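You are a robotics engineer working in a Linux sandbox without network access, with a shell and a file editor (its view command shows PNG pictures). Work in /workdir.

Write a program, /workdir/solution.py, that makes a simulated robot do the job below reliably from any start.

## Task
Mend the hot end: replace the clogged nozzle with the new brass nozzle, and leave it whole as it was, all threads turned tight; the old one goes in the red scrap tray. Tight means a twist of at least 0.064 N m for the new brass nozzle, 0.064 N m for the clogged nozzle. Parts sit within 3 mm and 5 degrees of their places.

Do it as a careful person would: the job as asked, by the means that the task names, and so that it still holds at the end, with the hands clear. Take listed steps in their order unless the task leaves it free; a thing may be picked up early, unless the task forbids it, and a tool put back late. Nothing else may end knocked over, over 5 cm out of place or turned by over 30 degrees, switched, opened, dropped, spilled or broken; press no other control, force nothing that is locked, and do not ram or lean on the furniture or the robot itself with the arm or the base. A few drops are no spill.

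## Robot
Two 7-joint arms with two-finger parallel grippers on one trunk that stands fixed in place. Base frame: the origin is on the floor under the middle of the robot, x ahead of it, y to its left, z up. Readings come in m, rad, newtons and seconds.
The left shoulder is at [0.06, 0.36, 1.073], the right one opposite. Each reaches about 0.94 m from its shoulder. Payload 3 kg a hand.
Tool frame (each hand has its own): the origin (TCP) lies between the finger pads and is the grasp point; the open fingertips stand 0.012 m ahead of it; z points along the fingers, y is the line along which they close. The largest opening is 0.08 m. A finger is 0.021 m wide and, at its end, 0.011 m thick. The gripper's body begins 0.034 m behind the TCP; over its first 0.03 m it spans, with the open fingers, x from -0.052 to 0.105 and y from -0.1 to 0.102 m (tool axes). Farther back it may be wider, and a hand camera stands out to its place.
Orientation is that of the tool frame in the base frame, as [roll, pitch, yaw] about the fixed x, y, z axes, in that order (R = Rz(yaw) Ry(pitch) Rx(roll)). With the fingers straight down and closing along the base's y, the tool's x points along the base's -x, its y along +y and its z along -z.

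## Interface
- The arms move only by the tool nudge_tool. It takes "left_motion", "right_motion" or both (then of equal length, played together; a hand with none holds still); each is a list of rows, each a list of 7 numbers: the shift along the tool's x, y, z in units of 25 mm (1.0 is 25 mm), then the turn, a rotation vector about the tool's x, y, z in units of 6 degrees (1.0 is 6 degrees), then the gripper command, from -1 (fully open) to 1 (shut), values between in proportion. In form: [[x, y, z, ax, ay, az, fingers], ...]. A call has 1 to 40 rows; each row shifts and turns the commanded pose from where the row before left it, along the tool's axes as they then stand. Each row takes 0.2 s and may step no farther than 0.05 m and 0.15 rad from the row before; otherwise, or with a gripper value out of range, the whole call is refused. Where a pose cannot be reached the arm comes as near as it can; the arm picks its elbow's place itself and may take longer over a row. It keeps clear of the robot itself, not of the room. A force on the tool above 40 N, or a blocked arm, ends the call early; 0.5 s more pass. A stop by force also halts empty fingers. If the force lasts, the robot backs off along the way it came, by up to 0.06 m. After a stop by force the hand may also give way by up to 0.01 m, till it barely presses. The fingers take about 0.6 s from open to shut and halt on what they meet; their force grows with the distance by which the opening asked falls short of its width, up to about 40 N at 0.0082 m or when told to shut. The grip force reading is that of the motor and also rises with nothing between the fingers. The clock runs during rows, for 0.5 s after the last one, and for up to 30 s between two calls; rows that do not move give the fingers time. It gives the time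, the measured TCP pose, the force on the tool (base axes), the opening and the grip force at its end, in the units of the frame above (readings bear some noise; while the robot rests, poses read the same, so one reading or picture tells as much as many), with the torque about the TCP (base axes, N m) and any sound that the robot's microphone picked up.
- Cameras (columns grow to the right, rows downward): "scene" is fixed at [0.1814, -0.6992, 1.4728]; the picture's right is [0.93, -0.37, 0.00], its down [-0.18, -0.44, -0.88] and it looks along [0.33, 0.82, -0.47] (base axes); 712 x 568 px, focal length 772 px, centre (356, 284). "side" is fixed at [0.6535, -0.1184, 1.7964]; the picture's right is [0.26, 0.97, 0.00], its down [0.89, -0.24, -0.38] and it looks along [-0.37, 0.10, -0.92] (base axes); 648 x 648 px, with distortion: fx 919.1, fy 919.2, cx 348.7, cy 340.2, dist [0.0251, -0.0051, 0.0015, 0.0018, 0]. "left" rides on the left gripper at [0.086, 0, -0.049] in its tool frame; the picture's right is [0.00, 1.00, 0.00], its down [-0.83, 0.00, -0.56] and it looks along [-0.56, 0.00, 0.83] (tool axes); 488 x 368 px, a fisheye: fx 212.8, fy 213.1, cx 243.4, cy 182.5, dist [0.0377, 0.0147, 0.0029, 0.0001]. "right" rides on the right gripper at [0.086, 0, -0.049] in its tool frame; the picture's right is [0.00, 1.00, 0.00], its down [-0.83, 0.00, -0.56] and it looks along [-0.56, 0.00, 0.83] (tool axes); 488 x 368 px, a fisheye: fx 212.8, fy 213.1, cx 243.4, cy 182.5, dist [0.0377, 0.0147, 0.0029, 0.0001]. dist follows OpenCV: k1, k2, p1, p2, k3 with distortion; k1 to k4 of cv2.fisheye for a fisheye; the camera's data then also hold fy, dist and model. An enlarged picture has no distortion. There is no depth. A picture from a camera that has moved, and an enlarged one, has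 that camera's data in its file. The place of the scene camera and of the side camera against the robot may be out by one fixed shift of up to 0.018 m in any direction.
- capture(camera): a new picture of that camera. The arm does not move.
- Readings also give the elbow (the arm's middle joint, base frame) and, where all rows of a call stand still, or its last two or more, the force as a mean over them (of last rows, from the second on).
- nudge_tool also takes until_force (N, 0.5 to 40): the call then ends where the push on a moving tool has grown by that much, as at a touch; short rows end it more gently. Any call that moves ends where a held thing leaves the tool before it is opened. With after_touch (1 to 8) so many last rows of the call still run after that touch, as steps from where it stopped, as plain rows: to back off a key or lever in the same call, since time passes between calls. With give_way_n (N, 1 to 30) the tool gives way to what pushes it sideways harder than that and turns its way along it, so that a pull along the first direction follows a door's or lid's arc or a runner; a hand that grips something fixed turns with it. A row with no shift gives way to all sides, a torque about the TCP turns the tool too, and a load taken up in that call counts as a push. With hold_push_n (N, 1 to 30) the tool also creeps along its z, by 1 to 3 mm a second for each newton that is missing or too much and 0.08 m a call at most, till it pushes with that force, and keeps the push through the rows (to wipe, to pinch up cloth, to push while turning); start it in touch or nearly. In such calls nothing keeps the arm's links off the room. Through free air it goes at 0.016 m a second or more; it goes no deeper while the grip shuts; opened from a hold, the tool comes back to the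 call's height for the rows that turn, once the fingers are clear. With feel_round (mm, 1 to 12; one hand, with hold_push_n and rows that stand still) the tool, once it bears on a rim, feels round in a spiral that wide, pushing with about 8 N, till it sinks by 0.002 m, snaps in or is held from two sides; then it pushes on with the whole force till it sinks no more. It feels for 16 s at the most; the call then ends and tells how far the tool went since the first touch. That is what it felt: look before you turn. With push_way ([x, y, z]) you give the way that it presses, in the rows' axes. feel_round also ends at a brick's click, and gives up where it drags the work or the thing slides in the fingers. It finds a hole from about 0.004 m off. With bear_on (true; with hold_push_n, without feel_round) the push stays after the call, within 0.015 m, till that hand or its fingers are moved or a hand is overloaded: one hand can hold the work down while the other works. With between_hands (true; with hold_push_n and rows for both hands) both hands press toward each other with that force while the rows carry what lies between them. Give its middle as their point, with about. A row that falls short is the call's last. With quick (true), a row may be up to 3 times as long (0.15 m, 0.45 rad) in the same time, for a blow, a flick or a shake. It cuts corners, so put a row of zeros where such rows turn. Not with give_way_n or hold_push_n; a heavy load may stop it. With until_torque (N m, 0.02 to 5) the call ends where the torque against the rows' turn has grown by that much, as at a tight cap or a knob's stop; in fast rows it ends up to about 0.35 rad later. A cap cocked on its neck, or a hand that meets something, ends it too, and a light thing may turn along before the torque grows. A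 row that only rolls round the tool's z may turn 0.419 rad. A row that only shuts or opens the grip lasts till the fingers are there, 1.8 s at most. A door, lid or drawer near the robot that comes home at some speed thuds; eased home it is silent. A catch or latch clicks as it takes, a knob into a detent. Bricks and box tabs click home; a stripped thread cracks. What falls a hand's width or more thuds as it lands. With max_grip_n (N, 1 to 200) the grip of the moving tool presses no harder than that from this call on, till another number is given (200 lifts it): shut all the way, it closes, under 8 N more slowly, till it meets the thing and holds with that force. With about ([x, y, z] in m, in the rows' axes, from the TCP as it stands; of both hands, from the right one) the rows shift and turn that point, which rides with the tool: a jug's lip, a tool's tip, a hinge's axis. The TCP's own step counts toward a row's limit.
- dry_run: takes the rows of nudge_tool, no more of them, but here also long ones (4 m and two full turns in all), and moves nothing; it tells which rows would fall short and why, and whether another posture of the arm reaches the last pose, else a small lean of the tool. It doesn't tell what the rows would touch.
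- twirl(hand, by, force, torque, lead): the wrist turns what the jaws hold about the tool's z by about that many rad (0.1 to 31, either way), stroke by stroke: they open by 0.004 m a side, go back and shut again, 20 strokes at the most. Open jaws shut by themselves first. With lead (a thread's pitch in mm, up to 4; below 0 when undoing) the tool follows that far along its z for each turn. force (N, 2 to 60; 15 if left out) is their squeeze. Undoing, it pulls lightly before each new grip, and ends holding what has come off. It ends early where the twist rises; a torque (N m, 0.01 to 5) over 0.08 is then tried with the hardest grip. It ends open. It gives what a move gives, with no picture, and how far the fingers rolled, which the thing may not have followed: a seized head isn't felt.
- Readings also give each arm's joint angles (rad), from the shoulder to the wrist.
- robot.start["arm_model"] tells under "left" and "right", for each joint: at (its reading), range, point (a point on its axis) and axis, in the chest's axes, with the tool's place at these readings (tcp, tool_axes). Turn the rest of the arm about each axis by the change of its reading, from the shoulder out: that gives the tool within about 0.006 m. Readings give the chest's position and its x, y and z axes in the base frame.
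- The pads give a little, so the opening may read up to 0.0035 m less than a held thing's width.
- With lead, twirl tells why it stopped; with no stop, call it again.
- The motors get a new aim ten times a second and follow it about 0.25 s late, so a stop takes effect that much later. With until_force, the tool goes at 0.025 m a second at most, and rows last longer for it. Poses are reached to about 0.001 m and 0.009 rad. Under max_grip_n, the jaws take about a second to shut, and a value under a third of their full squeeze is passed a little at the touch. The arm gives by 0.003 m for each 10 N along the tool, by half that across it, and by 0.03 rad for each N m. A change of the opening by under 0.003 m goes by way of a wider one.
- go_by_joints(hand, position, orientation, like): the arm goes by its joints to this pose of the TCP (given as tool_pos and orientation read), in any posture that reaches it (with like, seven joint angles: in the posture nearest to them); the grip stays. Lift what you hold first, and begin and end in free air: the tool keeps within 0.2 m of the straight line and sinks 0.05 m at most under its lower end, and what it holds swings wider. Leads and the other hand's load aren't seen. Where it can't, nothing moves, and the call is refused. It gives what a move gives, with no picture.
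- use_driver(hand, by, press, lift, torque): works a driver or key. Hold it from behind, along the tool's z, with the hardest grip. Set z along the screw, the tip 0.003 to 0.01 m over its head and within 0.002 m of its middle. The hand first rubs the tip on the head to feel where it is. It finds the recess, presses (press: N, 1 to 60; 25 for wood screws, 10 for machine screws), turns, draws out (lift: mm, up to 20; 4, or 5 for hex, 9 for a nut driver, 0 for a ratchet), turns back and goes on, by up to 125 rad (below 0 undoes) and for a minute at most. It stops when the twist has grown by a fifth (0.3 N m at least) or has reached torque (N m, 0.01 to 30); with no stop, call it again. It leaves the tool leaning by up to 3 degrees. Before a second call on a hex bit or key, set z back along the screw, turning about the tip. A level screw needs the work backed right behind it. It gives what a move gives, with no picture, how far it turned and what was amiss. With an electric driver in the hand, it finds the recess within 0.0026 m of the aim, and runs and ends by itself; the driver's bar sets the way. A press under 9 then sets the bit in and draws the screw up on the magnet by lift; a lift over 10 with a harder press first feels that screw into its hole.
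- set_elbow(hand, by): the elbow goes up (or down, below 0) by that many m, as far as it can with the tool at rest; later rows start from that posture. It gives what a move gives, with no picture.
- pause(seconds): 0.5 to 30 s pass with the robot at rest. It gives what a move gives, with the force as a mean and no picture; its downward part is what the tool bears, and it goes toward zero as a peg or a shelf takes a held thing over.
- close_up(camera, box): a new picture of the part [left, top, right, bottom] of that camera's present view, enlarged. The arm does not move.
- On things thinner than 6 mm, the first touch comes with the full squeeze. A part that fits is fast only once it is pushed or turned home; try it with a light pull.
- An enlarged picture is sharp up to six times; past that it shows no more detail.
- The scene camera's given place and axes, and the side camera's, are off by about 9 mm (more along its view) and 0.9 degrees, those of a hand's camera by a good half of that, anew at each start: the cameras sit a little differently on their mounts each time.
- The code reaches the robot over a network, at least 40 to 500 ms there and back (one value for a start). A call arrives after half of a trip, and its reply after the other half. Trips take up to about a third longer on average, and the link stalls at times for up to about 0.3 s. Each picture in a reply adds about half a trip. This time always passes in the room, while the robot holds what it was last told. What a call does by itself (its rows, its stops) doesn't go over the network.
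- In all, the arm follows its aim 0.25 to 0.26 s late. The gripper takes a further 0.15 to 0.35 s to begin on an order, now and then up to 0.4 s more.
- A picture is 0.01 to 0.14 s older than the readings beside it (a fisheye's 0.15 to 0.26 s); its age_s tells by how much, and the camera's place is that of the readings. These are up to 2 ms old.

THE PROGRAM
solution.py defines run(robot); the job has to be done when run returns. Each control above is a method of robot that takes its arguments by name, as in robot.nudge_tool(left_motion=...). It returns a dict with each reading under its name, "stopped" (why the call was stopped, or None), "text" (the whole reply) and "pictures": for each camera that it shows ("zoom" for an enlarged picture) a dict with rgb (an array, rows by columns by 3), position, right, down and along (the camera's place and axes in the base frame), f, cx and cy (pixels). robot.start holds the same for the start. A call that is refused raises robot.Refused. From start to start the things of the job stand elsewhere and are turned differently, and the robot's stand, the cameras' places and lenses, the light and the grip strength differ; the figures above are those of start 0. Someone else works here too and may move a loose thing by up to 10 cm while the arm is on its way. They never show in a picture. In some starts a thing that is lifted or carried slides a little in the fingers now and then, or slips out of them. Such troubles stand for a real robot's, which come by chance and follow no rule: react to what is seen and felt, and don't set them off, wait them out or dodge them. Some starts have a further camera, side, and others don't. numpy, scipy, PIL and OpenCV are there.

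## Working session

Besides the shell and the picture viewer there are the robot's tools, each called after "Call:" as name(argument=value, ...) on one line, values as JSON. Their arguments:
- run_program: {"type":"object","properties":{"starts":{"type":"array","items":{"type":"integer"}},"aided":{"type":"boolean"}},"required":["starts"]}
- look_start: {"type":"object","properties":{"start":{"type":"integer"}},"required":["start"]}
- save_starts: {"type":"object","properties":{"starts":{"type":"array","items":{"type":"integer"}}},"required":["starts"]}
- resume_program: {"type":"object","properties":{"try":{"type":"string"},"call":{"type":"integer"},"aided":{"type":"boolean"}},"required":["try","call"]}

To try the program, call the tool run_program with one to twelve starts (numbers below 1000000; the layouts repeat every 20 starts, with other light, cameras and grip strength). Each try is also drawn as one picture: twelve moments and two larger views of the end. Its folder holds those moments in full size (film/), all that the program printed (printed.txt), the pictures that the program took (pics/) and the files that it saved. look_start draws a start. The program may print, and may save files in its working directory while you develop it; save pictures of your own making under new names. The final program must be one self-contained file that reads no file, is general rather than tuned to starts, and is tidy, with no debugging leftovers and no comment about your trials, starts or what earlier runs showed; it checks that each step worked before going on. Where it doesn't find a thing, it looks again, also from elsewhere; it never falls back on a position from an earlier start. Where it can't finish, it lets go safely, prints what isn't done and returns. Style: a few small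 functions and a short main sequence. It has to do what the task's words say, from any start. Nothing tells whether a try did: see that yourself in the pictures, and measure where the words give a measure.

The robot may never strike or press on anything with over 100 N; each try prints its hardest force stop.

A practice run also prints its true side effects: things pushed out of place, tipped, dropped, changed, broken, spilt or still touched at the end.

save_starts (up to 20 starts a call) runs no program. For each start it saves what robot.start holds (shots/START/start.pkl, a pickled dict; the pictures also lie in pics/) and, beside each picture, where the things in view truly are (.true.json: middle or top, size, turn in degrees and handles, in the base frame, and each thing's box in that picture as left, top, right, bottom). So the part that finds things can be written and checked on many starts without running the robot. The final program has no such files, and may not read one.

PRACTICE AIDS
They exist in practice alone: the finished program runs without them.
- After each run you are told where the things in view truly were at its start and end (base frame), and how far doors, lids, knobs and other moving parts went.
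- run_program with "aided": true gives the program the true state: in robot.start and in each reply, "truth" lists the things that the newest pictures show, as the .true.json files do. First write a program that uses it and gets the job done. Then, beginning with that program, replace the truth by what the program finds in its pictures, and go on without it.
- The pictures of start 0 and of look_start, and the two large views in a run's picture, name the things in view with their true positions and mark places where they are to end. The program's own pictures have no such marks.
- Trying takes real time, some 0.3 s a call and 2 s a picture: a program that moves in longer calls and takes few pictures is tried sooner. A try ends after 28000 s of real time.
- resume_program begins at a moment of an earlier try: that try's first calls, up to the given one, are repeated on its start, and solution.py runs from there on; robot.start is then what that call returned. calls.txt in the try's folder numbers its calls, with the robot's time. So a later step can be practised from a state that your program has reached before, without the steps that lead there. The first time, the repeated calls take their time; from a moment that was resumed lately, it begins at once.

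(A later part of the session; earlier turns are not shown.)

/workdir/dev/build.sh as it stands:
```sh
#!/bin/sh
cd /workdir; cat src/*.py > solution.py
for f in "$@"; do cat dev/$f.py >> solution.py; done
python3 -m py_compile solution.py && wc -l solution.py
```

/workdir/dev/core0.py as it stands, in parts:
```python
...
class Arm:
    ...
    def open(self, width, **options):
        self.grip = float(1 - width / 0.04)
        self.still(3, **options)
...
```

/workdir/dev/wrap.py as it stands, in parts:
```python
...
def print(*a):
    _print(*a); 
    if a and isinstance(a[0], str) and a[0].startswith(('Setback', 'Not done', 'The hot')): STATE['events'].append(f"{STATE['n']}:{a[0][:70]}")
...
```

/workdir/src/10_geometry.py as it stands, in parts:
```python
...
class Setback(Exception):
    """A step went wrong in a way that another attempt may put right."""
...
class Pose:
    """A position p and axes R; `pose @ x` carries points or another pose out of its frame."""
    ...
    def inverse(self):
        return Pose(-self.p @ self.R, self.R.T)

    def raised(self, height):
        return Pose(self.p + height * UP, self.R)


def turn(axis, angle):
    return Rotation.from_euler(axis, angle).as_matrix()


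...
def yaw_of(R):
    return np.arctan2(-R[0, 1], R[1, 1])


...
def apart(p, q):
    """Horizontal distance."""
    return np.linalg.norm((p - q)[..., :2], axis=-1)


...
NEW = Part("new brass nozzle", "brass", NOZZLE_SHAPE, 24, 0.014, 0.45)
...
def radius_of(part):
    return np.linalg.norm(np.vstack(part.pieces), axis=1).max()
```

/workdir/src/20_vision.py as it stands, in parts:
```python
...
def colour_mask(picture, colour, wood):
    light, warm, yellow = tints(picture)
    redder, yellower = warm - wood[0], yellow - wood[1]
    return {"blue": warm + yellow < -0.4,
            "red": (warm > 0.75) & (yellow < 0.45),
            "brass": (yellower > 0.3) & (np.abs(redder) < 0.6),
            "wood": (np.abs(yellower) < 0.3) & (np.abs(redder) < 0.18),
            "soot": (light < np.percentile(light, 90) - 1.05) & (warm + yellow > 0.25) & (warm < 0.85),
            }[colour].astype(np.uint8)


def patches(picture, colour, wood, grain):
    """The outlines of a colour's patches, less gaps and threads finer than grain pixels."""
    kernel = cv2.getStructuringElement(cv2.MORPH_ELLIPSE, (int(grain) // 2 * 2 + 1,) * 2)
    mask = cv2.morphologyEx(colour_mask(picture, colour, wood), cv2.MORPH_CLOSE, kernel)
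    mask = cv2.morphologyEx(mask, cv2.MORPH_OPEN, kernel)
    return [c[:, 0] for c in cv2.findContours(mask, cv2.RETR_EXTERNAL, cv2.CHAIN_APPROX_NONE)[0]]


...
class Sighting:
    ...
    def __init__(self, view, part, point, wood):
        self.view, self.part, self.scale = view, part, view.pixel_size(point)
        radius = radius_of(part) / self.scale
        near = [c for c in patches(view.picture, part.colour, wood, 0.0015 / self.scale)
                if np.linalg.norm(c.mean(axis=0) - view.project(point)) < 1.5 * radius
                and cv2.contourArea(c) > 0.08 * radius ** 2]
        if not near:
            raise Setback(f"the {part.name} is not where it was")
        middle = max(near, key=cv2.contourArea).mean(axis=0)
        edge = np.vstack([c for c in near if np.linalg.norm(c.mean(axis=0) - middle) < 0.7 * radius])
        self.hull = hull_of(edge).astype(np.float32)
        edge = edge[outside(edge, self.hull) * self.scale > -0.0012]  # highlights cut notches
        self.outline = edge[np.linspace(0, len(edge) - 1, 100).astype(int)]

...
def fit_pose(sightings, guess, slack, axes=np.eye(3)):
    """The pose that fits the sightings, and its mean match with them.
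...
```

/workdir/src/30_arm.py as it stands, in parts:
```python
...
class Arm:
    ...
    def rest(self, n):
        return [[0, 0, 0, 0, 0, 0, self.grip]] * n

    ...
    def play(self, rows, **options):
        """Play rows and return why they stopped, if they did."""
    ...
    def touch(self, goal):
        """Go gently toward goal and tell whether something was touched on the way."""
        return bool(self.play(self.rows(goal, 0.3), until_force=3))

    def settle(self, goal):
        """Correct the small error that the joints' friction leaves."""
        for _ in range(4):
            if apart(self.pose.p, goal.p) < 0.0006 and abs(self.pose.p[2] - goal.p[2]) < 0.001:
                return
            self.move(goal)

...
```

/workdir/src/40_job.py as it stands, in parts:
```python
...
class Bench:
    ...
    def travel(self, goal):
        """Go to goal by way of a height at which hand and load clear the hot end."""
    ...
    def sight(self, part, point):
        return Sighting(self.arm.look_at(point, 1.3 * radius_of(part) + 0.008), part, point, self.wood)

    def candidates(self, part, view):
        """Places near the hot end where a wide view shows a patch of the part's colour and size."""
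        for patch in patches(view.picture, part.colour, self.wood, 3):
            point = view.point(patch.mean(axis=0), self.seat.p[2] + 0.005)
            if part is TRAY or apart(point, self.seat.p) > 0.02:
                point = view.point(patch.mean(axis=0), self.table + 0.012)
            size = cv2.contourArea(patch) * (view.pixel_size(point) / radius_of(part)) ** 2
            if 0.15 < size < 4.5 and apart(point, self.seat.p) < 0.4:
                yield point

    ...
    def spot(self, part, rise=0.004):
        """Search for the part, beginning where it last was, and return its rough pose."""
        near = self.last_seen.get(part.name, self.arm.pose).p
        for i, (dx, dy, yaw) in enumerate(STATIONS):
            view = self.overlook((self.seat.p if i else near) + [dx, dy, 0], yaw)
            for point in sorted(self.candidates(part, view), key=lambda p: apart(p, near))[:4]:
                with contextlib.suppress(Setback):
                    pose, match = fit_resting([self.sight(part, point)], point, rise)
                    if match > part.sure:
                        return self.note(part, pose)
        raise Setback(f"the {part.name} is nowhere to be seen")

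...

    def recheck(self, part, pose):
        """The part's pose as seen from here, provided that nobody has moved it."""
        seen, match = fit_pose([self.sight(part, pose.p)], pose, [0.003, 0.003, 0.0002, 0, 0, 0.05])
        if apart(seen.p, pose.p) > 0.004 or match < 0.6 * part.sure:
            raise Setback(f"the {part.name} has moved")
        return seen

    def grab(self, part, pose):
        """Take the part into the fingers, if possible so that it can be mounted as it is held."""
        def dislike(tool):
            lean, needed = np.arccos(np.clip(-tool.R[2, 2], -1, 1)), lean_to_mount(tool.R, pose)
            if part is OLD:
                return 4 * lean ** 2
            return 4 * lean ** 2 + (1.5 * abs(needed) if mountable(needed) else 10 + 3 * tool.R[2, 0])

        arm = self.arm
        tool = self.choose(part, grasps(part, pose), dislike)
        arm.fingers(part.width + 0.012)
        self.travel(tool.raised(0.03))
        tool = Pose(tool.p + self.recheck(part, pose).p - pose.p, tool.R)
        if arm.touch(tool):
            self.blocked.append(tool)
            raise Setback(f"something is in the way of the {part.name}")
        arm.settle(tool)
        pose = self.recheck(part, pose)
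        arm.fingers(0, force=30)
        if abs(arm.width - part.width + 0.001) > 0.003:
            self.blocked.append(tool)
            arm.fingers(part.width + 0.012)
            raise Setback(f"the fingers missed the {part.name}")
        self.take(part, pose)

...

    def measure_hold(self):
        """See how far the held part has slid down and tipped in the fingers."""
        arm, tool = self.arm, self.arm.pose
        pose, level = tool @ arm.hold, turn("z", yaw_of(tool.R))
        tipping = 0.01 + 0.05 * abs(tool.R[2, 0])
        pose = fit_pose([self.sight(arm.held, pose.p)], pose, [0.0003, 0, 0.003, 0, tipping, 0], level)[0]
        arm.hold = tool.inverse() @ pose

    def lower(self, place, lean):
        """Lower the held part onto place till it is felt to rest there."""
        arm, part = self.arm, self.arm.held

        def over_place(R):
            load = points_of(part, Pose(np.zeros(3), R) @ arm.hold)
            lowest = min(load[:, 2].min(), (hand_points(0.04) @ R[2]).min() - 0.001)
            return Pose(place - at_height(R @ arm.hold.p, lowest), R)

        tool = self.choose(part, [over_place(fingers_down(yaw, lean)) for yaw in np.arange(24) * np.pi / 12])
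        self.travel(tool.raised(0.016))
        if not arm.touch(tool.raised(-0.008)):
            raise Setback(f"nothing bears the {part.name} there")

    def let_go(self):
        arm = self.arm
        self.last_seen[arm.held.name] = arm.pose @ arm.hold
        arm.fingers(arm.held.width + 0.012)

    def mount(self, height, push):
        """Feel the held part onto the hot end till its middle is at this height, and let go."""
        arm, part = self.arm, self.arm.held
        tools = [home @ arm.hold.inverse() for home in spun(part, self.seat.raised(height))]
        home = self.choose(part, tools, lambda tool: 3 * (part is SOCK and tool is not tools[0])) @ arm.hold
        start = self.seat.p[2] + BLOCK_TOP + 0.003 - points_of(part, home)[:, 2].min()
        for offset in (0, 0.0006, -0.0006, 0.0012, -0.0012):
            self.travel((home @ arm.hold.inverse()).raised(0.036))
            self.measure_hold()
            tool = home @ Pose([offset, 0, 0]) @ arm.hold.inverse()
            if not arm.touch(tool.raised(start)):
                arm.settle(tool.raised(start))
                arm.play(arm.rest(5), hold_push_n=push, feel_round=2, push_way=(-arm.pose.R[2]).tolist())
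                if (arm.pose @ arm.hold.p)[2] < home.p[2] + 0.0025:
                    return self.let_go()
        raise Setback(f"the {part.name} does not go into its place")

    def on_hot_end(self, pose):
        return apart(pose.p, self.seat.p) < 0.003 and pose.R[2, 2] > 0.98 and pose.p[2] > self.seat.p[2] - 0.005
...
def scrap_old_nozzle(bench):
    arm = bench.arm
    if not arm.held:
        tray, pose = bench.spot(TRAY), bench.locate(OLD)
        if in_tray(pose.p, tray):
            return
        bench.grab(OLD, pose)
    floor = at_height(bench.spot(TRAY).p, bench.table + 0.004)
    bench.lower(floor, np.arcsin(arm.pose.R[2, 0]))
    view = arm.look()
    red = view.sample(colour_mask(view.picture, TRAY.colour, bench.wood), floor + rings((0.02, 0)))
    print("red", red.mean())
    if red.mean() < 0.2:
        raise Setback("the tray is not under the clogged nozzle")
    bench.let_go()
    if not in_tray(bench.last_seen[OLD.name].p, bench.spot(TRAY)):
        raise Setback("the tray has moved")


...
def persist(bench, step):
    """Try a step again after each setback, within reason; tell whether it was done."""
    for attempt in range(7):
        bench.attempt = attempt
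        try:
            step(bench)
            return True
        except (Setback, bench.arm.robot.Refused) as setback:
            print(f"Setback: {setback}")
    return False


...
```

```bash
cd /workdir; python3 - <<'EOF'
p='src/20_vision.py'; s=open(p).read()
s=s.replace('"brass": (yellower > 0.3)','"brass": (yellower > 0.24)')
s=s.replace('''def patches(picture, colour, wood, grain):
    """The outlines of a colour's patches, less gaps and threads finer than grain pixels."""
    kernel = cv2.getStructuringElement(cv2.MORPH_ELLIPSE, (int(grain) // 2 * 2 + 1,) * 2)
    mask = cv2.morphologyEx(colour_mask(picture, colour, wood), cv2.MORPH_CLOSE, kernel)
    mask = cv2.morphologyEx(mask, cv2.MORPH_OPEN, kernel)
''','''def patches(picture, colour, wood, gap, thread):
    """The outlines of a colour's patches, less gaps and threads finer than so many pixels."""
    mask = colour_mask(picture, colour, wood)
    for operation, size in ((cv2.MORPH_CLOSE, gap), (cv2.MORPH_OPEN, thread)):
        kernel = cv2.getStructuringElement(cv2.MORPH_ELLIPSE, (int(size) // 2 * 2 + 1,) * 2)
        mask = cv2.morphologyEx(mask, operation, kernel)
''')
s=s.replace('''        radius = radius_of(part) / self.scale
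        near = [c for c in patches(view.picture, part.colour, wood, 0.0015 / self.scale)''','''        radius, grain = radius_of(part) / self.scale, 0.0015 / self.scale
        near = [c for c in patches(view.picture, part.colour, wood, grain, grain)''')
open(p,'w').write(s)

p='src/40_job.py'; s=open(p).read()
s=s.replace('''        for patch in patches(view.picture, part.colour, self.wood, 3):
''','''        gap, thread, least = (9, 1, 0.01) if part is NEW else (3, 3, 0.15)  # highlights break up brass
        for patch in patches(view.picture, part.colour, self.wood, gap, thread):
''')
s=s.replace("if 0.15 < size < 4.5 and","if least < size < 4.5 and")
s=s.replace("key=lambda p: apart(p, near))[:4]:","key=lambda p: apart(p, near))[:5]:")
a=s.index("    def recheck"); b=s.index("    def grab")
s=s[:a]+'''    def confirm(self, part, pose):
        """Make sure, as far as can be seen from here, that nobody has moved the part."""
        sighting = self.sight(part, pose.p)
        seen, match = fit_pose([sighting], pose, [0.003, 0.003, 0, 0, 0, 0], sighting.view.pose.R)
        if np.linalg.norm(seen.p - pose.p) > 0.003 or match < 0.6 * part.sure:
            raise Setback(f"the {part.name} has moved")

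'''+s[b:]
s=s.replace('''        tool = Pose(tool.p + self.recheck(part, pose).p - pose.p, tool.R)
        if arm.touch(tool):
            self.blocked.append(tool)
            raise Setback(f"something is in the way of the {part.name}")
        arm.settle(tool)
        pose = self.recheck(part, pose)
''','''        self.confirm(part, pose)
        if arm.touch(tool):
            if arm.pose.p[2] > tool.p[2] + 0.002:
                self.blocked.append(tool)
                raise Setback(f"something is in the way of the {part.name}")
            tool = tool.raised(arm.pose.p[2] - tool.p[2] + 0.0015)
        arm.settle(tool)
        self.confirm(part, pose)
''')
a=s.index("    def measure_hold"); b=s.index("    def lower")
s=s[:a]+'''    def measure_hold(self):
        """See how far the held part has slid: downward, or sideways if the camera is above it."""
        arm, tool = self.arm, self.arm.pose
        pose, slack = tool @ arm.hold, [0.003, 0, 0] if tool.R[2, 0] > 0.5 else [0, 0, 0.003]
        pose = fit_pose([self.sight(arm.held, pose.p)], pose, slack + [0, 0, 0], turn("z", yaw_of(tool.R)))[0]
        arm.hold = tool.inverse() @ pose

'''+s[b:]
s=s.replace('''        for offset in (0, 0.0006, -0.0006, 0.0012, -0.0012):
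            self.travel((home @ arm.hold.inverse()).raised(0.036))
            self.measure_hold()
            tool = home @ Pose([offset, 0, 0]) @ arm.hold.inverse()
            if not arm.touch(tool.raised(start)):
                arm.settle(tool.raised(start))
                arm.play(arm.rest(5), hold_push_n=push, feel_round=2, push_way=(-arm.pose.R[2]).tolist())
                if (arm.pose @ arm.hold.p)[2] < home.p[2] + 0.0025:
                    return self.let_go()
        raise Setback(f"the {part.name} does not go into its place")
''','''        self.travel((home @ arm.hold.inverse()).raised(0.036))
        self.measure_hold()
        tool = (home @ Pose([0.001 * np.sin(2 * self.attempt), 0, 0]) @ arm.hold.inverse()).raised(start)
        if not arm.touch(tool):
            arm.settle(tool)
        felt = arm.play(arm.rest(5), hold_push_n=push, feel_round=2 + self.attempt % 3,
                        push_way=(-arm.pose.R[2]).tolist())
        if "sank" not in felt or (arm.pose @ arm.hold.p)[2] > home.p[2] + 0.007:
            raise Setback(f"the {part.name} does not go into its place")
        self.let_go()
''')
s=s.replace('''    print("red", red.mean())
''','').replace("red.mean() < 0.2","red.mean() < 0.4")
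s=s.replace("for attempt in range(7):","for attempt in range(10):")
open(p,'w').write(s)
EOF
dev/build.sh wrap
```

```text
930 solution.py
```

Call:
run_program(starts=[2,3,4,5,6,8,9,10,12,13,14,15], aided=true)

```text
start 2: the program ran to its end; ended at 728 s after 165 calls; force stops 0; side effects: none; picture: runs/021_start2/film.png
truly, at the start (base frame, m): new brass nozzle middle [0.299, 0.181, 0.913], turned 121.0 degrees; silicone sock middle [0.385, 0.11, 0.972], turned -90.0 degrees; clogged nozzle middle [0.385, 0.11, 0.976], turned -90.0 degrees; scrap top [0.326, 0.031, 0.904], turned 160.0 degrees; nozzle holder middle [0.375, 0.245, 0.907], turned -90.0 degrees; sanding block middle [0.585, 0.315, 0.914], turned -18.0 degrees; sponge middle [0.61, 0.425, 0.916]; printed box cover middle [0.59, 0.19, 0.907], turned -99.0 degrees; printed test pin middle [0.72, 0.285, 0.925], turned -90.0 degrees; peeled brim middle [0.685, 0.176, 0.9], turned 40.0 degrees; red scrap tray middle [0.326, 0.031, 0.911], turned 160.0 degrees; printed fit gauge middle [0.75, 0.35, 0.914], turned -70.0 degrees
truly, at the end (base frame, m): new brass nozzle middle [0.385, 0.11, 0.976], turned 154.0 degrees; silicone sock middle [0.385, 0.11, 0.972], turned -91.0 degrees; clogged nozzle middle [0.328, 0.028, 0.917], turned 158.0 degrees; scrap top [0.326, 0.031, 0.904], turned 160.0 degrees; red scrap tray middle [0.326, 0.031, 0.911], turned 160.0 degrees; nozzle holder middle [0.375, 0.245, 0.907], turned -90.0 degrees; printed box cover middle [0.59, 0.19, 0.907], turned -99.0 degrees; sanding block middle [0.585, 0.315, 0.914], turned -18.0 degrees; peeled brim middle [0.685, 0.176, 0.9], turned 40.0 degrees; sponge middle [0.61, 0.425, 0.916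]
                                                                                                                                                                                                                                                                                                                                                                                                                                                                                                                                                                                                                                                                                                                                                                                                                                                                                                                                                                                                                                                                                                                                                                                                                                                                                                                                                                                                                                                                                                                                                                                                                                                                                                                                                                                                                                                                                                                                                                                                                                                                                                                                                                                                                                                                                                                                                                                                                                                                                              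                                                                   
EVENTS 165:The hot end is mended.

start 3: the program ran to its end; ended at 599 s after 267 calls; force stops 0; side effects: none; picture: runs/021_start3/film.png
truly, at the start (base frame, m): new brass nozzle middle [0.379, 0.249, 0.913], turned 97.0 degrees; silicone sock middle [0.435, 0.06, 0.972], turned -90.0 degrees; clogged nozzle middle [0.435, 0.06, 0.976], turned -90.0 degrees; scrap top [0.435, -0.09, 0.904], turned -90.0 degrees; sanding block middle [0.635, 0.265, 0.914], turned -18.0 degrees; sponge middle [0.66, 0.375, 0.916]; filament end middle [0.6, 0.435, 0.901], turned -90.0 degrees; printed test pin middle [0.77, 0.235, 0.925], turned -90.0 degrees; printed box cover middle [0.64, 0.14, 0.907], turned -99.0 degrees; printed fit gauge middle [0.8, 0.3, 0.914], turned -70.0 degrees; nozzle holder middle [0.425, 0.195, 0.907], turned -90.0 degrees; bed glue tin middle [0.82, 0.41, 0.91], turned -114.0 degrees; red scrap tray middle [0.435, -0.09, 0.911], turned -90.0 degrees; peeled brim middle [0.735, 0.126, 0.9], turned 40.0 degrees; spare build plate middle [0.69, 0.54, 0.902], turned -83.0 degrees; felt dauber middle [0.835, 0.5, 0.935], turned -90.0 degrees
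truly, at the end (base frame, m): new brass nozzle middle [0.435, 0.06, 0.976], turned 102.0 degrees; silicone sock middle [0.435, 0.06, 0.972], turned -90.0 degrees; clogged nozzle middle [0.357, 0.046, 0.907], turned -162.0 degrees; scrap top [0.435, -0.09, 0.904], turned -90.0 degrees; nozzle holder middle [0.425, 0.195, 0.907], turned -90.0 degrees; red scrap tray middle [0.435, -0.09, 0.911], turned -90.0 degrees; printed box cover middle [0.64, 0.14, 0.907], turned -99.0 degrees; sanding block middle [0.635, 0.265, 0.914], turned -18.0 degrees; peeled brim middle [0.735, 0.126, 0.9], turned 40.0 degrees; filament end middle [0.6, 0.435, 0.901], turned -90.0 degrees
                                                                                                                                                                                                                                                                                                                                                                                                                                                                                                                                                                                                                                                                                                                                                                                                                                                                                                                                                                                                                                                                                                                                                                                                                                                                                                                                                                                                                                                                                                                                                                                                                                                                                                                                                                                       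                                                                    
EVENTS 66:Setback: the clogged nozzle slipped out of the fingers ; 78:Setback: the hand finds no room around the clogged nozzle ; 90:Setback: the hand finds no room around the clogged nozzle ; 102:Setback: the hand finds no room around the clogged nozzle ; 120:Setback: the clogged nozzle has moved ; 133:Setback: the hand finds no room around the clogged nozzle ; 145:Setback: the hand finds no room around the clogged nozzle ; 157:Setback: the hand finds no room around the clogged nozzle ; 169:Setback: the hand finds no room around the clogged nozzle ; 181:Setback: the hand finds no room around the clogged nozzle ; 254:Setback: the silicone sock does not go into its place ; 267:Not done: scrap old nozzle

start 4: the program ran to its end; ended at 480 s after 147 calls; force stops 0; side effects: none; picture: runs/021_start4/film.png
truly, at the start (base frame, m): new brass nozzle middle [0.422, 0.087, 0.913], turned 173.0 degrees; silicone sock middle [0.485, -0.04, 0.972], turned -90.0 degrees; clogged nozzle middle [0.485, -0.04, 0.976], turned -90.0 degrees; scrap top [0.485, -0.19, 0.904], turned -90.0 degrees; sanding block middle [0.685, 0.165, 0.914], turned -18.0 degrees; sponge middle [0.71, 0.275, 0.916]; nozzle holder middle [0.475, 0.095, 0.907], turned -90.0 degrees; printed box cover middle [0.69, 0.04, 0.907], turned -99.0 degrees; printed test pin middle [0.82, 0.135, 0.925], turned -90.0 degrees; printed fit gauge middle [0.85, 0.2, 0.914], turned -70.0 degrees; peeled brim middle [0.785, 0.026, 0.9], turned 40.0 degrees; spare build plate middle [0.74, 0.44, 0.902], turned -83.0 degrees; red scrap tray middle [0.485, -0.19, 0.911], turned -90.0 degrees; bed glue tin middle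 [0.87, 0.31, 0.91], turned -114.0 degrees; felt dauber middle [0.885, 0.4, 0.935], turned -90.0 degrees
truly, at the end (base frame, m): new brass nozzle middle [0.485, -0.04, 0.976], turned 158.0 degrees; silicone sock middle [0.485, -0.04, 0.972], turned -90.0 degrees; clogged nozzle middle [0.488, -0.193, 0.917], turned -118.0 degrees; scrap top [0.485, -0.19, 0.904], turned -90.0 degrees; nozzle holder middle [0.475, 0.095, 0.907], turned -90.0 degrees; red scrap tray middle [0.485, -0.19, 0.911], turned -90.0 degrees; printed box cover middle [0.69, 0.04, 0.907], turned -99.0 degrees; sanding block middle [0.685, 0.165, 0.914], turned -18.0 degrees; peeled brim middle [0.785, 0.026, 0.9], turned 40.0 degrees
                                                                                                                                                                                                                                                                                                                                                                                                                                                                                                                                                                                                                                                                                                                                                                                                                                                                                                                                                                                                                                                                                                                                                                                                                                                                                                                                                                                                                                                                                                                                                                                                                                                                                                                                          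                                                                                                                                                                                                                                                                                                                                                                                                                                                                                                                                                                                                                                                                                                                                                                                                                       
EVENTS 147:The hot end is mended.

start 5: the program ran to its end; ended at 495 s after 162 calls; force stops 0; side effects: none; picture: runs/021_start5/film.png
truly, at the start (base frame, m): new brass nozzle middle [0.522, 0.294, 0.913], turned -108.0 degrees; silicone sock middle [0.435, 0.11, 0.972], turned -90.0 degrees; clogged nozzle middle [0.435, 0.11, 0.976], turned -90.0 degrees; scrap top [0.435, -0.04, 0.904], turned -90.0 degrees; red scrap tray middle [0.435, -0.04, 0.911], turned -90.0 degrees; sponge middle [0.66, 0.425, 0.916]; sanding block middle [0.635, 0.315, 0.914], turned -18.0 degrees; nozzle holder middle [0.425, 0.245, 0.907], turned -90.0 degrees; spare build plate middle [0.69, 0.59, 0.902], turned -83.0 degrees; printed box cover middle [0.64, 0.19, 0.907], turned -99.0 degrees
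truly, at the end (base frame, m): new brass nozzle middle [0.435, 0.11, 0.976], turned -92.0 degrees; silicone sock middle [0.435, 0.11, 0.972], turned -89.0 degrees; clogged nozzle middle [0.441, -0.041, 0.917], turned 7.0 degrees; scrap top [0.435, -0.04, 0.904], turned -90.0 degrees; nozzle holder middle [0.425, 0.245, 0.907], turned -90.0 degrees; red scrap tray middle [0.435, -0.04, 0.911], turned -90.0 degrees; printed box cover middle [0.64, 0.19, 0.907], turned -99.0 degrees; sanding block middle [0.635, 0.315, 0.914], turned -18.0 degrees; peeled brim middle [0.735, 0.176, 0.9], turned 40.0 degrees
                                                                                                                                                                                                                                                                                                                                                                                                                                                                                                                                                                                                                                                                                                                                                                                                                                                                                                                                                                                                                                                                                                                                                                                                                                                                                                                                                                                                                                                                                                                                                                                                                                                                                                                                                                                                                                                        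                                                                                                                                                                                                                                                                                                                                                                                                                                                                                                                                                                                                                                                                                                         
EVENTS 162:The hot end is mended.

start 6: the program ran to its end; ended at 464 s after 166 calls; force stops 0; side effects: none; picture: runs/021_start6/film.png
truly, at the start (base frame, m): new brass nozzle middle [0.378, 0.103, 0.913], turned -99.0 degrees; silicone sock middle [0.435, -0.04, 0.972], turned -90.0 degrees; clogged nozzle middle [0.435, -0.04, 0.976], turned -90.0 degrees; scrap top [0.435, -0.19, 0.904], turned -90.0 degrees; sanding block middle [0.635, 0.165, 0.914], turned -18.0 degrees; nozzle holder middle [0.425, 0.095, 0.907], turned -90.0 degrees; red scrap tray middle [0.435, -0.19, 0.911], turned -90.0 degrees; printed box cover middle [0.64, 0.04, 0.907], turned -99.0 degrees; sponge middle [0.66, 0.275, 0.916]; printed test pin middle [0.77, 0.135, 0.925], turned -90.0 degrees; peeled brim middle [0.735, 0.026, 0.9], turned 40.0 degrees; printed fit gauge middle [0.8, 0.2, 0.914], turned -70.0 degrees
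truly, at the end (base frame, m): new brass nozzle middle [0.435, -0.04, 0.976], turned -97.0 degrees; silicone sock middle [0.435, -0.04, 0.972], turned 89.0 degrees; clogged nozzle middle [0.438, -0.189, 0.917], turned 172.0 degrees; scrap top [0.435, -0.19, 0.904], turned -90.0 degrees; nozzle holder middle [0.425, 0.095, 0.907], turned -90.0 degrees; red scrap tray middle [0.435, -0.19, 0.911], turned -90.0 degrees; printed box cover middle [0.64, 0.04, 0.907], turned -99.0 degrees; sanding block middle [0.635, 0.165, 0.914], turned -18.0 degrees; peeled brim middle [0.735, 0.026, 0.9], turned 40.0 degrees
                                                                                                                                                                                                                                                                                                                                                                                                                                                                                                                                                                                                                                                                                                                                                                                                                                                                                                                                                                                                                                                                                                                                                                                                                                                                                                                                                                                                                                                                                                                                                                                                                                                                                                                                                                                                                                                     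                                                                                                                                                                                                                                                                                                                                                                                                                                                                                                                                                                                                                                                
EVENTS 135:Setback: the silicone sock slipped out of the fingers ; 166:The hot end is mended.

start 8: the program ran to its end; ended at 502 s after 154 calls; force stops 0; side effects: none; picture: runs/021_start8/film.png
truly, at the start (base frame, m): new brass nozzle middle [0.389, -0.178, 0.913], turned -59.0 degrees; silicone sock middle [0.385, -0.04, 0.972], turned -90.0 degrees; clogged nozzle middle [0.385, -0.04, 0.976], turned -90.0 degrees; scrap top [0.468, -0.054, 0.904], turned -178.0 degrees; sanding block middle [0.585, 0.165, 0.914], turned -18.0 degrees; printed box cover middle [0.59, 0.04, 0.907], turned -99.0 degrees; nozzle holder middle [0.375, 0.095, 0.907], turned -90.0 degrees; printed test pin middle [0.72, 0.135, 0.925], turned -90.0 degrees; red scrap tray middle [0.468, -0.054, 0.911], turned -178.0 degrees; peeled brim middle [0.685, 0.026, 0.9], turned 40.0 degrees; sponge middle [0.61, 0.275, 0.916]; printed fit gauge middle [0.75, 0.2, 0.914], turned -70.0 degrees; filament end middle [0.549, 0.335, 0.901], turned -90.0 degrees; soaking tub middle [0.86, 0.08, 0.938], turned -90.0 degrees; bed glue tin middle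 [0.77, 0.31, 0.91], turned -114.0 degrees
truly, at the end (base frame, m): new brass nozzle middle [0.385, -0.04, 0.976], turned 1.0 degrees; silicone sock middle [0.385, -0.04, 0.972], turned -90.0 degrees; clogged nozzle middle [0.471, -0.052, 0.917], turned -173.0 degrees; scrap top [0.468, -0.054, 0.904], turned -178.0 degrees; red scrap tray middle [0.468, -0.054, 0.911], turned -178.0 degrees; nozzle holder middle [0.375, 0.095, 0.907], turned -90.0 degrees; printed box cover middle [0.59, 0.04, 0.907], turned -99.0 degrees; sanding block middle [0.585, 0.165, 0.914], turned -18.0 degrees; peeled brim middle [0.685, 0.026, 0.9], turned 40.0 degrees
                                                                                                                                                                                                                                                                                                                                                                                                                                                                                                                                                                                                                                                                                                                                                                                                                                                                                                                                                                                                                                                                                                                                                                                                                                                                                                                                                                                                                                                                                                                                                                                                                                                                                                                                                                                                      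                                                                                                                                                                                                                                                                                                                                                                                                                                                                                                                                                                                                                                                                                                                                                           
EVENTS 154:The hot end is mended.

start 9: the program ran to its end; ended at 464 s after 148 calls; force stops 0; side effects: none; picture: runs/021_start9/film.png
truly, at the start (base frame, m): new brass nozzle middle [0.288, 0.027, 0.913], turned 73.0 degrees; silicone sock middle [0.385, -0.04, 0.972], turned -90.0 degrees; clogged nozzle middle [0.385, -0.04, 0.976], turned -90.0 degrees; scrap top [0.48, -0.052, 0.904], turned -69.0 degrees; sanding block middle [0.585, 0.165, 0.914], turned -18.0 degrees; sponge middle [0.61, 0.275, 0.916]; nozzle holder middle [0.375, 0.095, 0.907], turned -90.0 degrees; printed box cover middle [0.59, 0.04, 0.907], turned -99.0 degrees; printed test pin middle [0.72, 0.135, 0.925], turned -90.0 degrees; red scrap tray middle [0.48, -0.052, 0.911], turned -69.0 degrees; printed fit gauge middle [0.75, 0.2, 0.914], turned -70.0 degrees; peeled brim middle [0.685, 0.026, 0.9], turned 40.0 degrees; spare build plate middle [0.64, 0.44, 0.902], turned -83.0 degrees; bed glue tin middle [0.77, 0.31, 0.91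], turned -114.0 degrees
truly, at the end (base frame, m): new brass nozzle middle [0.385, -0.04, 0.976], turned 90.0 degrees; silicone sock middle [0.385, -0.04, 0.972], turned -90.0 degrees; clogged nozzle middle [0.481, -0.051, 0.917], turned -7.0 degrees; scrap top [0.48, -0.052, 0.904], turned -69.0 degrees; red scrap tray middle [0.48, -0.052, 0.911], turned -69.0 degrees; nozzle holder middle [0.375, 0.095, 0.907], turned -90.0 degrees; printed box cover middle [0.59, 0.04, 0.907], turned -99.0 degrees; sanding block middle [0.585, 0.165, 0.914], turned -18.0 degrees; peeled brim middle [0.685, 0.026, 0.9], turned 40.0 degrees
                                                                                                                                                                                                                                                                                                                                                                                                                                                                                                                                                                                                                                                                                                                                                                                                                                                                                                                                                                                                                                                                                                                                                                                                                                                                                                                                                                                                                                                                                                                                                                                                                                                                                                                                                                                                                             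                                                                                                                                                                                                                                                                                                                                                                                                                                                                                                                                                                                                                                                                                                                                    
EVENTS 148:The hot end is mended.

start 10: the program ran to its end; ended at 450 s after 155 calls; force stops 0; side effects: none; picture: runs/021_start10/film.png
truly, at the start (base frame, m): new brass nozzle middle [0.239, 0.089, 0.913], turned 162.0 degrees; silicone sock middle [0.335, 0.06, 0.972], turned -90.0 degrees; clogged nozzle middle [0.335, 0.06, 0.976], turned -90.0 degrees; scrap top [0.41, 0.143, 0.904], turned 105.0 degrees; sample tray middle [0.76, -0.04, 0.914], turned -90.0 degrees; sanding block middle [0.535, 0.265, 0.914], turned -18.0 degrees; sponge middle [0.56, 0.375, 0.916]; filament end middle [0.5, 0.435, 0.901], turned -90.0 degrees; sample gear middle [0.86, -0.09, 0.91], turned -90.0 degrees; nozzle holder middle [0.325, 0.195, 0.907], turned -90.0 degrees; peeled brim middle [0.635, 0.126, 0.9], turned 40.0 degrees; red scrap tray middle [0.41, 0.143, 0.911], turned 105.0 degrees; printed box cover middle [0.54, 0.14, 0.907], turned -99.0 degrees; printed test pin middle [0.67, 0.235, 0.925], turned -90.0 degrees; printed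 fit gauge middle [0.7, 0.3, 0.914], turned -70.0 degrees; spare build plate middle [0.59, 0.54, 0.902], turned -83.0 degrees
truly, at the end (base frame, m): new brass nozzle middle [0.335, 0.06, 0.976], turned 176.0 degrees; silicone sock middle [0.335, 0.06, 0.972], turned -90.0 degrees; clogged nozzle middle [0.414, 0.142, 0.917], turned 1.0 degrees; scrap top [0.41, 0.143, 0.904], turned 105.0 degrees; red scrap tray middle [0.41, 0.143, 0.911], turned 105.0 degrees; nozzle holder middle [0.325, 0.195, 0.907], turned -90.0 degrees; printed box cover middle [0.54, 0.14, 0.907], turned -99.0 degrees; sanding block middle [0.535, 0.265, 0.914], turned -18.0 degrees; filament end middle [0.5, 0.435, 0.901], turned -90.0 degrees; sponge middle [0.56, 0.375, 0.916]; peeled brim middle [0.635, 0.126, 0.9], turned 40.0 degrees; spare build plate middle [0.59, 0.54, 0.902], turned -83.0 degrees
                                                                                                                                                                                                                                                                                                                                                                                                                                                                                                                                                                                                                                                                                                                                                                                                                                                                                                                                                                                                                                                                                                                                                                                                                                                                                                                                                                                                                                                                                                                                                      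                                                                                                                                                                                                                                                                                                                                                                                                                                                                                                                                                                                                                                                                                                                                                                                                                                                                                                                                                                                                           
EVENTS 155:The hot end is mended.

start 12: the program ran to its end; ended at 527 s after 165 calls; force stops 0; side effects: none; picture: runs/021_start12/film.png
truly, at the start (base frame, m): new brass nozzle middle [0.219, 0.017, 0.913], turned -179.0 degrees; silicone sock middle [0.285, -0.04, 0.972], turned -90.0 degrees; clogged nozzle middle [0.285, -0.04, 0.976], turned -90.0 degrees; scrap top [0.368, -0.026, 0.904], turned 74.0 degrees; printed fit gauge middle [0.65, 0.2, 0.914], turned -70.0 degrees; bed glue tin middle [0.67, 0.31, 0.91], turned -114.0 degrees; printed test pin middle [0.62, 0.135, 0.925], turned -90.0 degrees; sponge middle [0.51, 0.275, 0.916]; felt dauber middle [0.685, 0.4, 0.935], turned -90.0 degrees; glue tin lid middle [0.74, 0.25, 0.904], turned -90.0 degrees;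 sanding block middle [0.485, 0.165, 0.914], turned -18.0 degrees; soaking tub middle [0.76, 0.08, 0.938], turned -90.0 degrees; filament end middle [0.45, 0.335, 0.901], turned -90.0 degrees; spare build plate middle [0.54, 0.44, 0.902], turned -83.0 degrees; sample tray middle [0.71, -0.14, 0.914], turned -90.0 degrees; peeled brim middle [0.585, 0.026, 0.9], turned 40.0 degrees
truly, at the end (base frame, m): new brass nozzle middle [0.285, -0.04, 0.976], turned -133.0 degrees; silicone sock middle [0.285, -0.04, 0.972], turned -90.0 degrees; clogged nozzle middle [0.368, -0.027, 0.917], turned -149.0 degrees; scrap top [0.367, -0.026, 0.904], turned 74.0 degrees; red scrap tray middle [0.367, -0.026, 0.911], turned 74.0 degrees; nozzle holder middle [0.275, 0.095, 0.907], turned -90.0 degrees; printed box cover middle [0.49, 0.04, 0.907], turned -99.0 degrees; sanding block middle [0.485, 0.165, 0.914], turned -18.0 degrees; spare build plate middle [0.54, 0.44, 0.902], turned -83.0 degrees; filament end middle [0.45, 0.335, 0.901], turned -90.0 degrees; peeled brim middle [0.585, 0.026, 0.9], turned 40.0 degrees; sponge middle [0.51, 0.275, 0.916]
                                                                                                                                                                                                                                                                                                                                                                                                                                                                                                                                                                                                                                                                                                                                                                                                                                                                                                                                                                                                                                                                                                                                                                                                                                                                          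                                                                                                                                                                                                                                                                                                                                                                                                                                                                                                                                                                                                                                                                                                                                                                                                                                                                                                                                                                                                                                                                                                                                                                                                                                                                                       
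EVENTS 165:The hot end is mended.

start 13: the program ran to its end; ended at 451 s after 154 calls; force stops 0; side effects: none; picture: runs/021_start13/film.png
truly, at the start (base frame, m): new brass nozzle middle [0.425, -0.107, 0.913], turned -151.0 degrees; silicone sock middle [0.335, -0.09, 0.972], turned -90.0 degrees; clogged nozzle middle [0.335, -0.09, 0.976], turned -90.0 degrees; scrap top [0.412, 0.012, 0.904], turned 100.0 degrees; printed test pin middle [0.67, 0.085, 0.925], turned -90.0 degrees; sanding block middle [0.535, 0.115, 0.914], turned -18.0 degrees; sponge middle [0.56, 0.225, 0.916]; printed fit gauge middle [0.7, 0.15, 0.914], turned -70.0 degrees; printed box cover middle [0.54, -0.01, 0.907], turned -99.0 degrees; peeled brim middle [0.635, -0.024, 0.9], turned 40.0 degrees; bed glue tin middle [0.72, 0.26, 0.91], turned -114.0 degrees; red scrap tray middle [0.412, 0.012, 0.911], turned 100.0 degrees; soaking tub middle [0.81, 0.03, 0.938], turned -90.0 degrees; filament end middle [0.499, 0.285, 0.901], turned -90.0 degrees; glue tin lid middle [0.79, 0.2, 0.904], turned -90.0 degrees; felt dauber middle [0.735, 0.35, 0.935], turned -90.0 degrees
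truly, at the end (base frame, m): new brass nozzle middle [0.335, -0.09, 0.976], turned -154.0 degrees; silicone sock middle [0.335, -0.09, 0.972], turned -90.0 degrees; clogged nozzle middle [0.417, 0.014, 0.917], turned -141.0 degrees; scrap top [0.412, 0.012, 0.904], turned 100.0 degrees; red scrap tray middle [0.412, 0.012, 0.911], turned 100.0 degrees; nozzle holder middle [0.325, 0.045, 0.907], turned -90.0 degrees; printed box cover middle [0.54, -0.01, 0.907], turned -99.0 degrees; sanding block middle [0.535, 0.115, 0.914], turned -18.0 degrees; peeled brim middle [0.635, -0.024, 0.9], turned 40.0 degrees
                                                                                                                                                                                                                                                                                                                                                                                                                                                                                                                                                                                                                                                                                                                                                                                                                                                                                                                                                                                                                                                                                                                                                                                                                                                                                                                                                                                                                                                                                                                                                                                                                                                                                                                                                                                                                                                 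                                                                                                                                                                                                                                                                                                                                                                                                                                                                                                                                                                                                                                                                                                                
EVENTS 154:The hot end is mended.

start 14: the program ran to its end; ended at 485 s after 151 calls; force stops 0; side effects: none; picture: runs/021_start14/film.png
truly, at the start (base frame, m): new brass nozzle middle [0.477, 0.008, 0.913], turned 126.0 degrees; silicone sock middle [0.335, 0.01, 0.972], turned -90.0 degrees; clogged nozzle middle [0.335, 0.01, 0.976], turned -90.0 degrees; scrap top [0.407, -0.039, 0.904], turned -95.0 degrees; sponge middle [0.56, 0.325, 0.916]; printed test pin middle [0.67, 0.185, 0.925], turned -90.0 degrees; sanding block middle [0.535, 0.215, 0.914], turned -18.0 degrees; printed fit gauge middle [0.7, 0.25, 0.914], turned -70.0 degrees; sample tray middle [0.76, -0.09, 0.914], turned -90.0 degrees; bed glue tin middle [0.72, 0.36, 0.91], turned -114.0 degrees; filament end middle [0.5, 0.385, 0.901], turned -90.0 degrees; printed box cover middle [0.54, 0.09, 0.907], turned -99.0 degrees; felt dauber middle [0.735, 0.45, 0.935], turned -90.0 degrees; peeled brim middle [0.635, 0.076, 0.9], turned 40.0 degrees; glue tin lid middle [0.79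, 0.3, 0.904], turned -90.0 degrees; sample gear middle [0.86, -0.14, 0.91], turned -90.0 degrees
truly, at the end (base frame, m): new brass nozzle middle [0.335, 0.01, 0.976], turned 53.0 degrees; silicone sock middle [0.335, 0.01, 0.972], turned -90.0 degrees; clogged nozzle middle [0.407, -0.039, 0.917], turned -58.0 degrees; scrap top [0.407, -0.039, 0.904], turned -95.0 degrees; red scrap tray middle [0.407, -0.039, 0.911], turned -95.0 degrees; nozzle holder middle [0.325, 0.145, 0.907], turned -90.0 degrees; printed box cover middle [0.54, 0.09, 0.907], turned -99.0 degrees; sanding block middle [0.535, 0.215, 0.914], turned -18.0 degrees; peeled brim middle [0.635, 0.076, 0.9], turned 40.0 degrees; sponge middle [0.56, 0.325, 0.916]; spare build plate middle [0.59, 0.49, 0.902], turned -83.0 degrees
                                                                                                                                                                                                                                                                                                                                                                                                                                                                                                                                                                                                                                                                                                                                                                                                                                                                                                                                                                                                                                                                                                                                                                                                                                                                                                                                                                                                                                                                                                                                                                                                                                           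                                                                                                                                                                                                                                                                                                                                                                                                                                                                                                                                                                                                                                                                                                                                                                                                                                                                                                                      
EVENTS 151:The hot end is mended.

start 15: the program ran to its end; ended at 538 s after 151 calls; force stops 0; side effects: none; picture: runs/021_start15/film.png
truly, at the start (base frame, m): new brass nozzle middle [0.342, 0.28, 0.913], turned 140.0 degrees; silicone sock middle [0.385, 0.06, 0.972], turned -90.0 degrees; clogged nozzle middle [0.385, 0.06, 0.976], turned -90.0 degrees; scrap top [0.473, 0.084, 0.904], turned -4.0 degrees; sponge middle [0.61, 0.375, 0.916]; sanding block middle [0.585, 0.265, 0.914], turned -18.0 degrees; filament end middle [0.55, 0.435, 0.901], turned -90.0 degrees; sample tray middle [0.81, -0.04, 0.914], turned -90.0 degrees; red scrap tray middle [0.473, 0.084, 0.911], turned -4.0 degrees; printed box cover middle [0.59, 0.14, 0.907], turned -99.0 degrees; peeled brim middle [0.685, 0.126, 0.9], turned 40.0 degrees; nozzle holder middle [0.375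, 0.195, 0.907], turned -90.0 degrees; printed test pin middle [0.72, 0.235, 0.925], turned -90.0 degrees; spare build plate middle [0.64, 0.54, 0.902], turned -83.0 degrees; printed fit gauge middle [0.75, 0.3, 0.914], turned -70.0 degrees; bed glue tin middle [0.77, 0.41, 0.91], turned -114.0 degrees
truly, at the end (base frame, m): new brass nozzle middle [0.385, 0.06, 0.976], turned 140.0 degrees; silicone sock middle [0.385, 0.06, 0.972], turned -91.0 degrees; clogged nozzle middle [0.479, 0.083, 0.917], turned -14.0 degrees; scrap top [0.473, 0.084, 0.904], turned -4.0 degrees; red scrap tray middle [0.473, 0.084, 0.911], turned -4.0 degrees; nozzle holder middle [0.375, 0.195, 0.907], turned -90.0 degrees; printed box cover middle [0.59, 0.14, 0.907], turned -99.0 degrees; sanding block middle [0.585, 0.265, 0.914], turned -18.0 degrees; peeled brim middle [0.685, 0.126, 0.9], turned 40.0 degrees; sponge middle [0.61, 0.375, 0.916]
                                                                                                                                                                                                                                                                                                                                                                                                                                                                                                                                                                                                                                                                                                                                                                                                                                                                                                                                                                                                                                                                                                                                                                                                                                                                                                                                                                                                                                                                                                     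                                                                                                                                                                                                                                                                                                                                                                                                                                                                                                                                                                                                                                                                                                                                                                                                                                                                                                                                                                                                                                                            
EVENTS 151:The hot end is mended.
```

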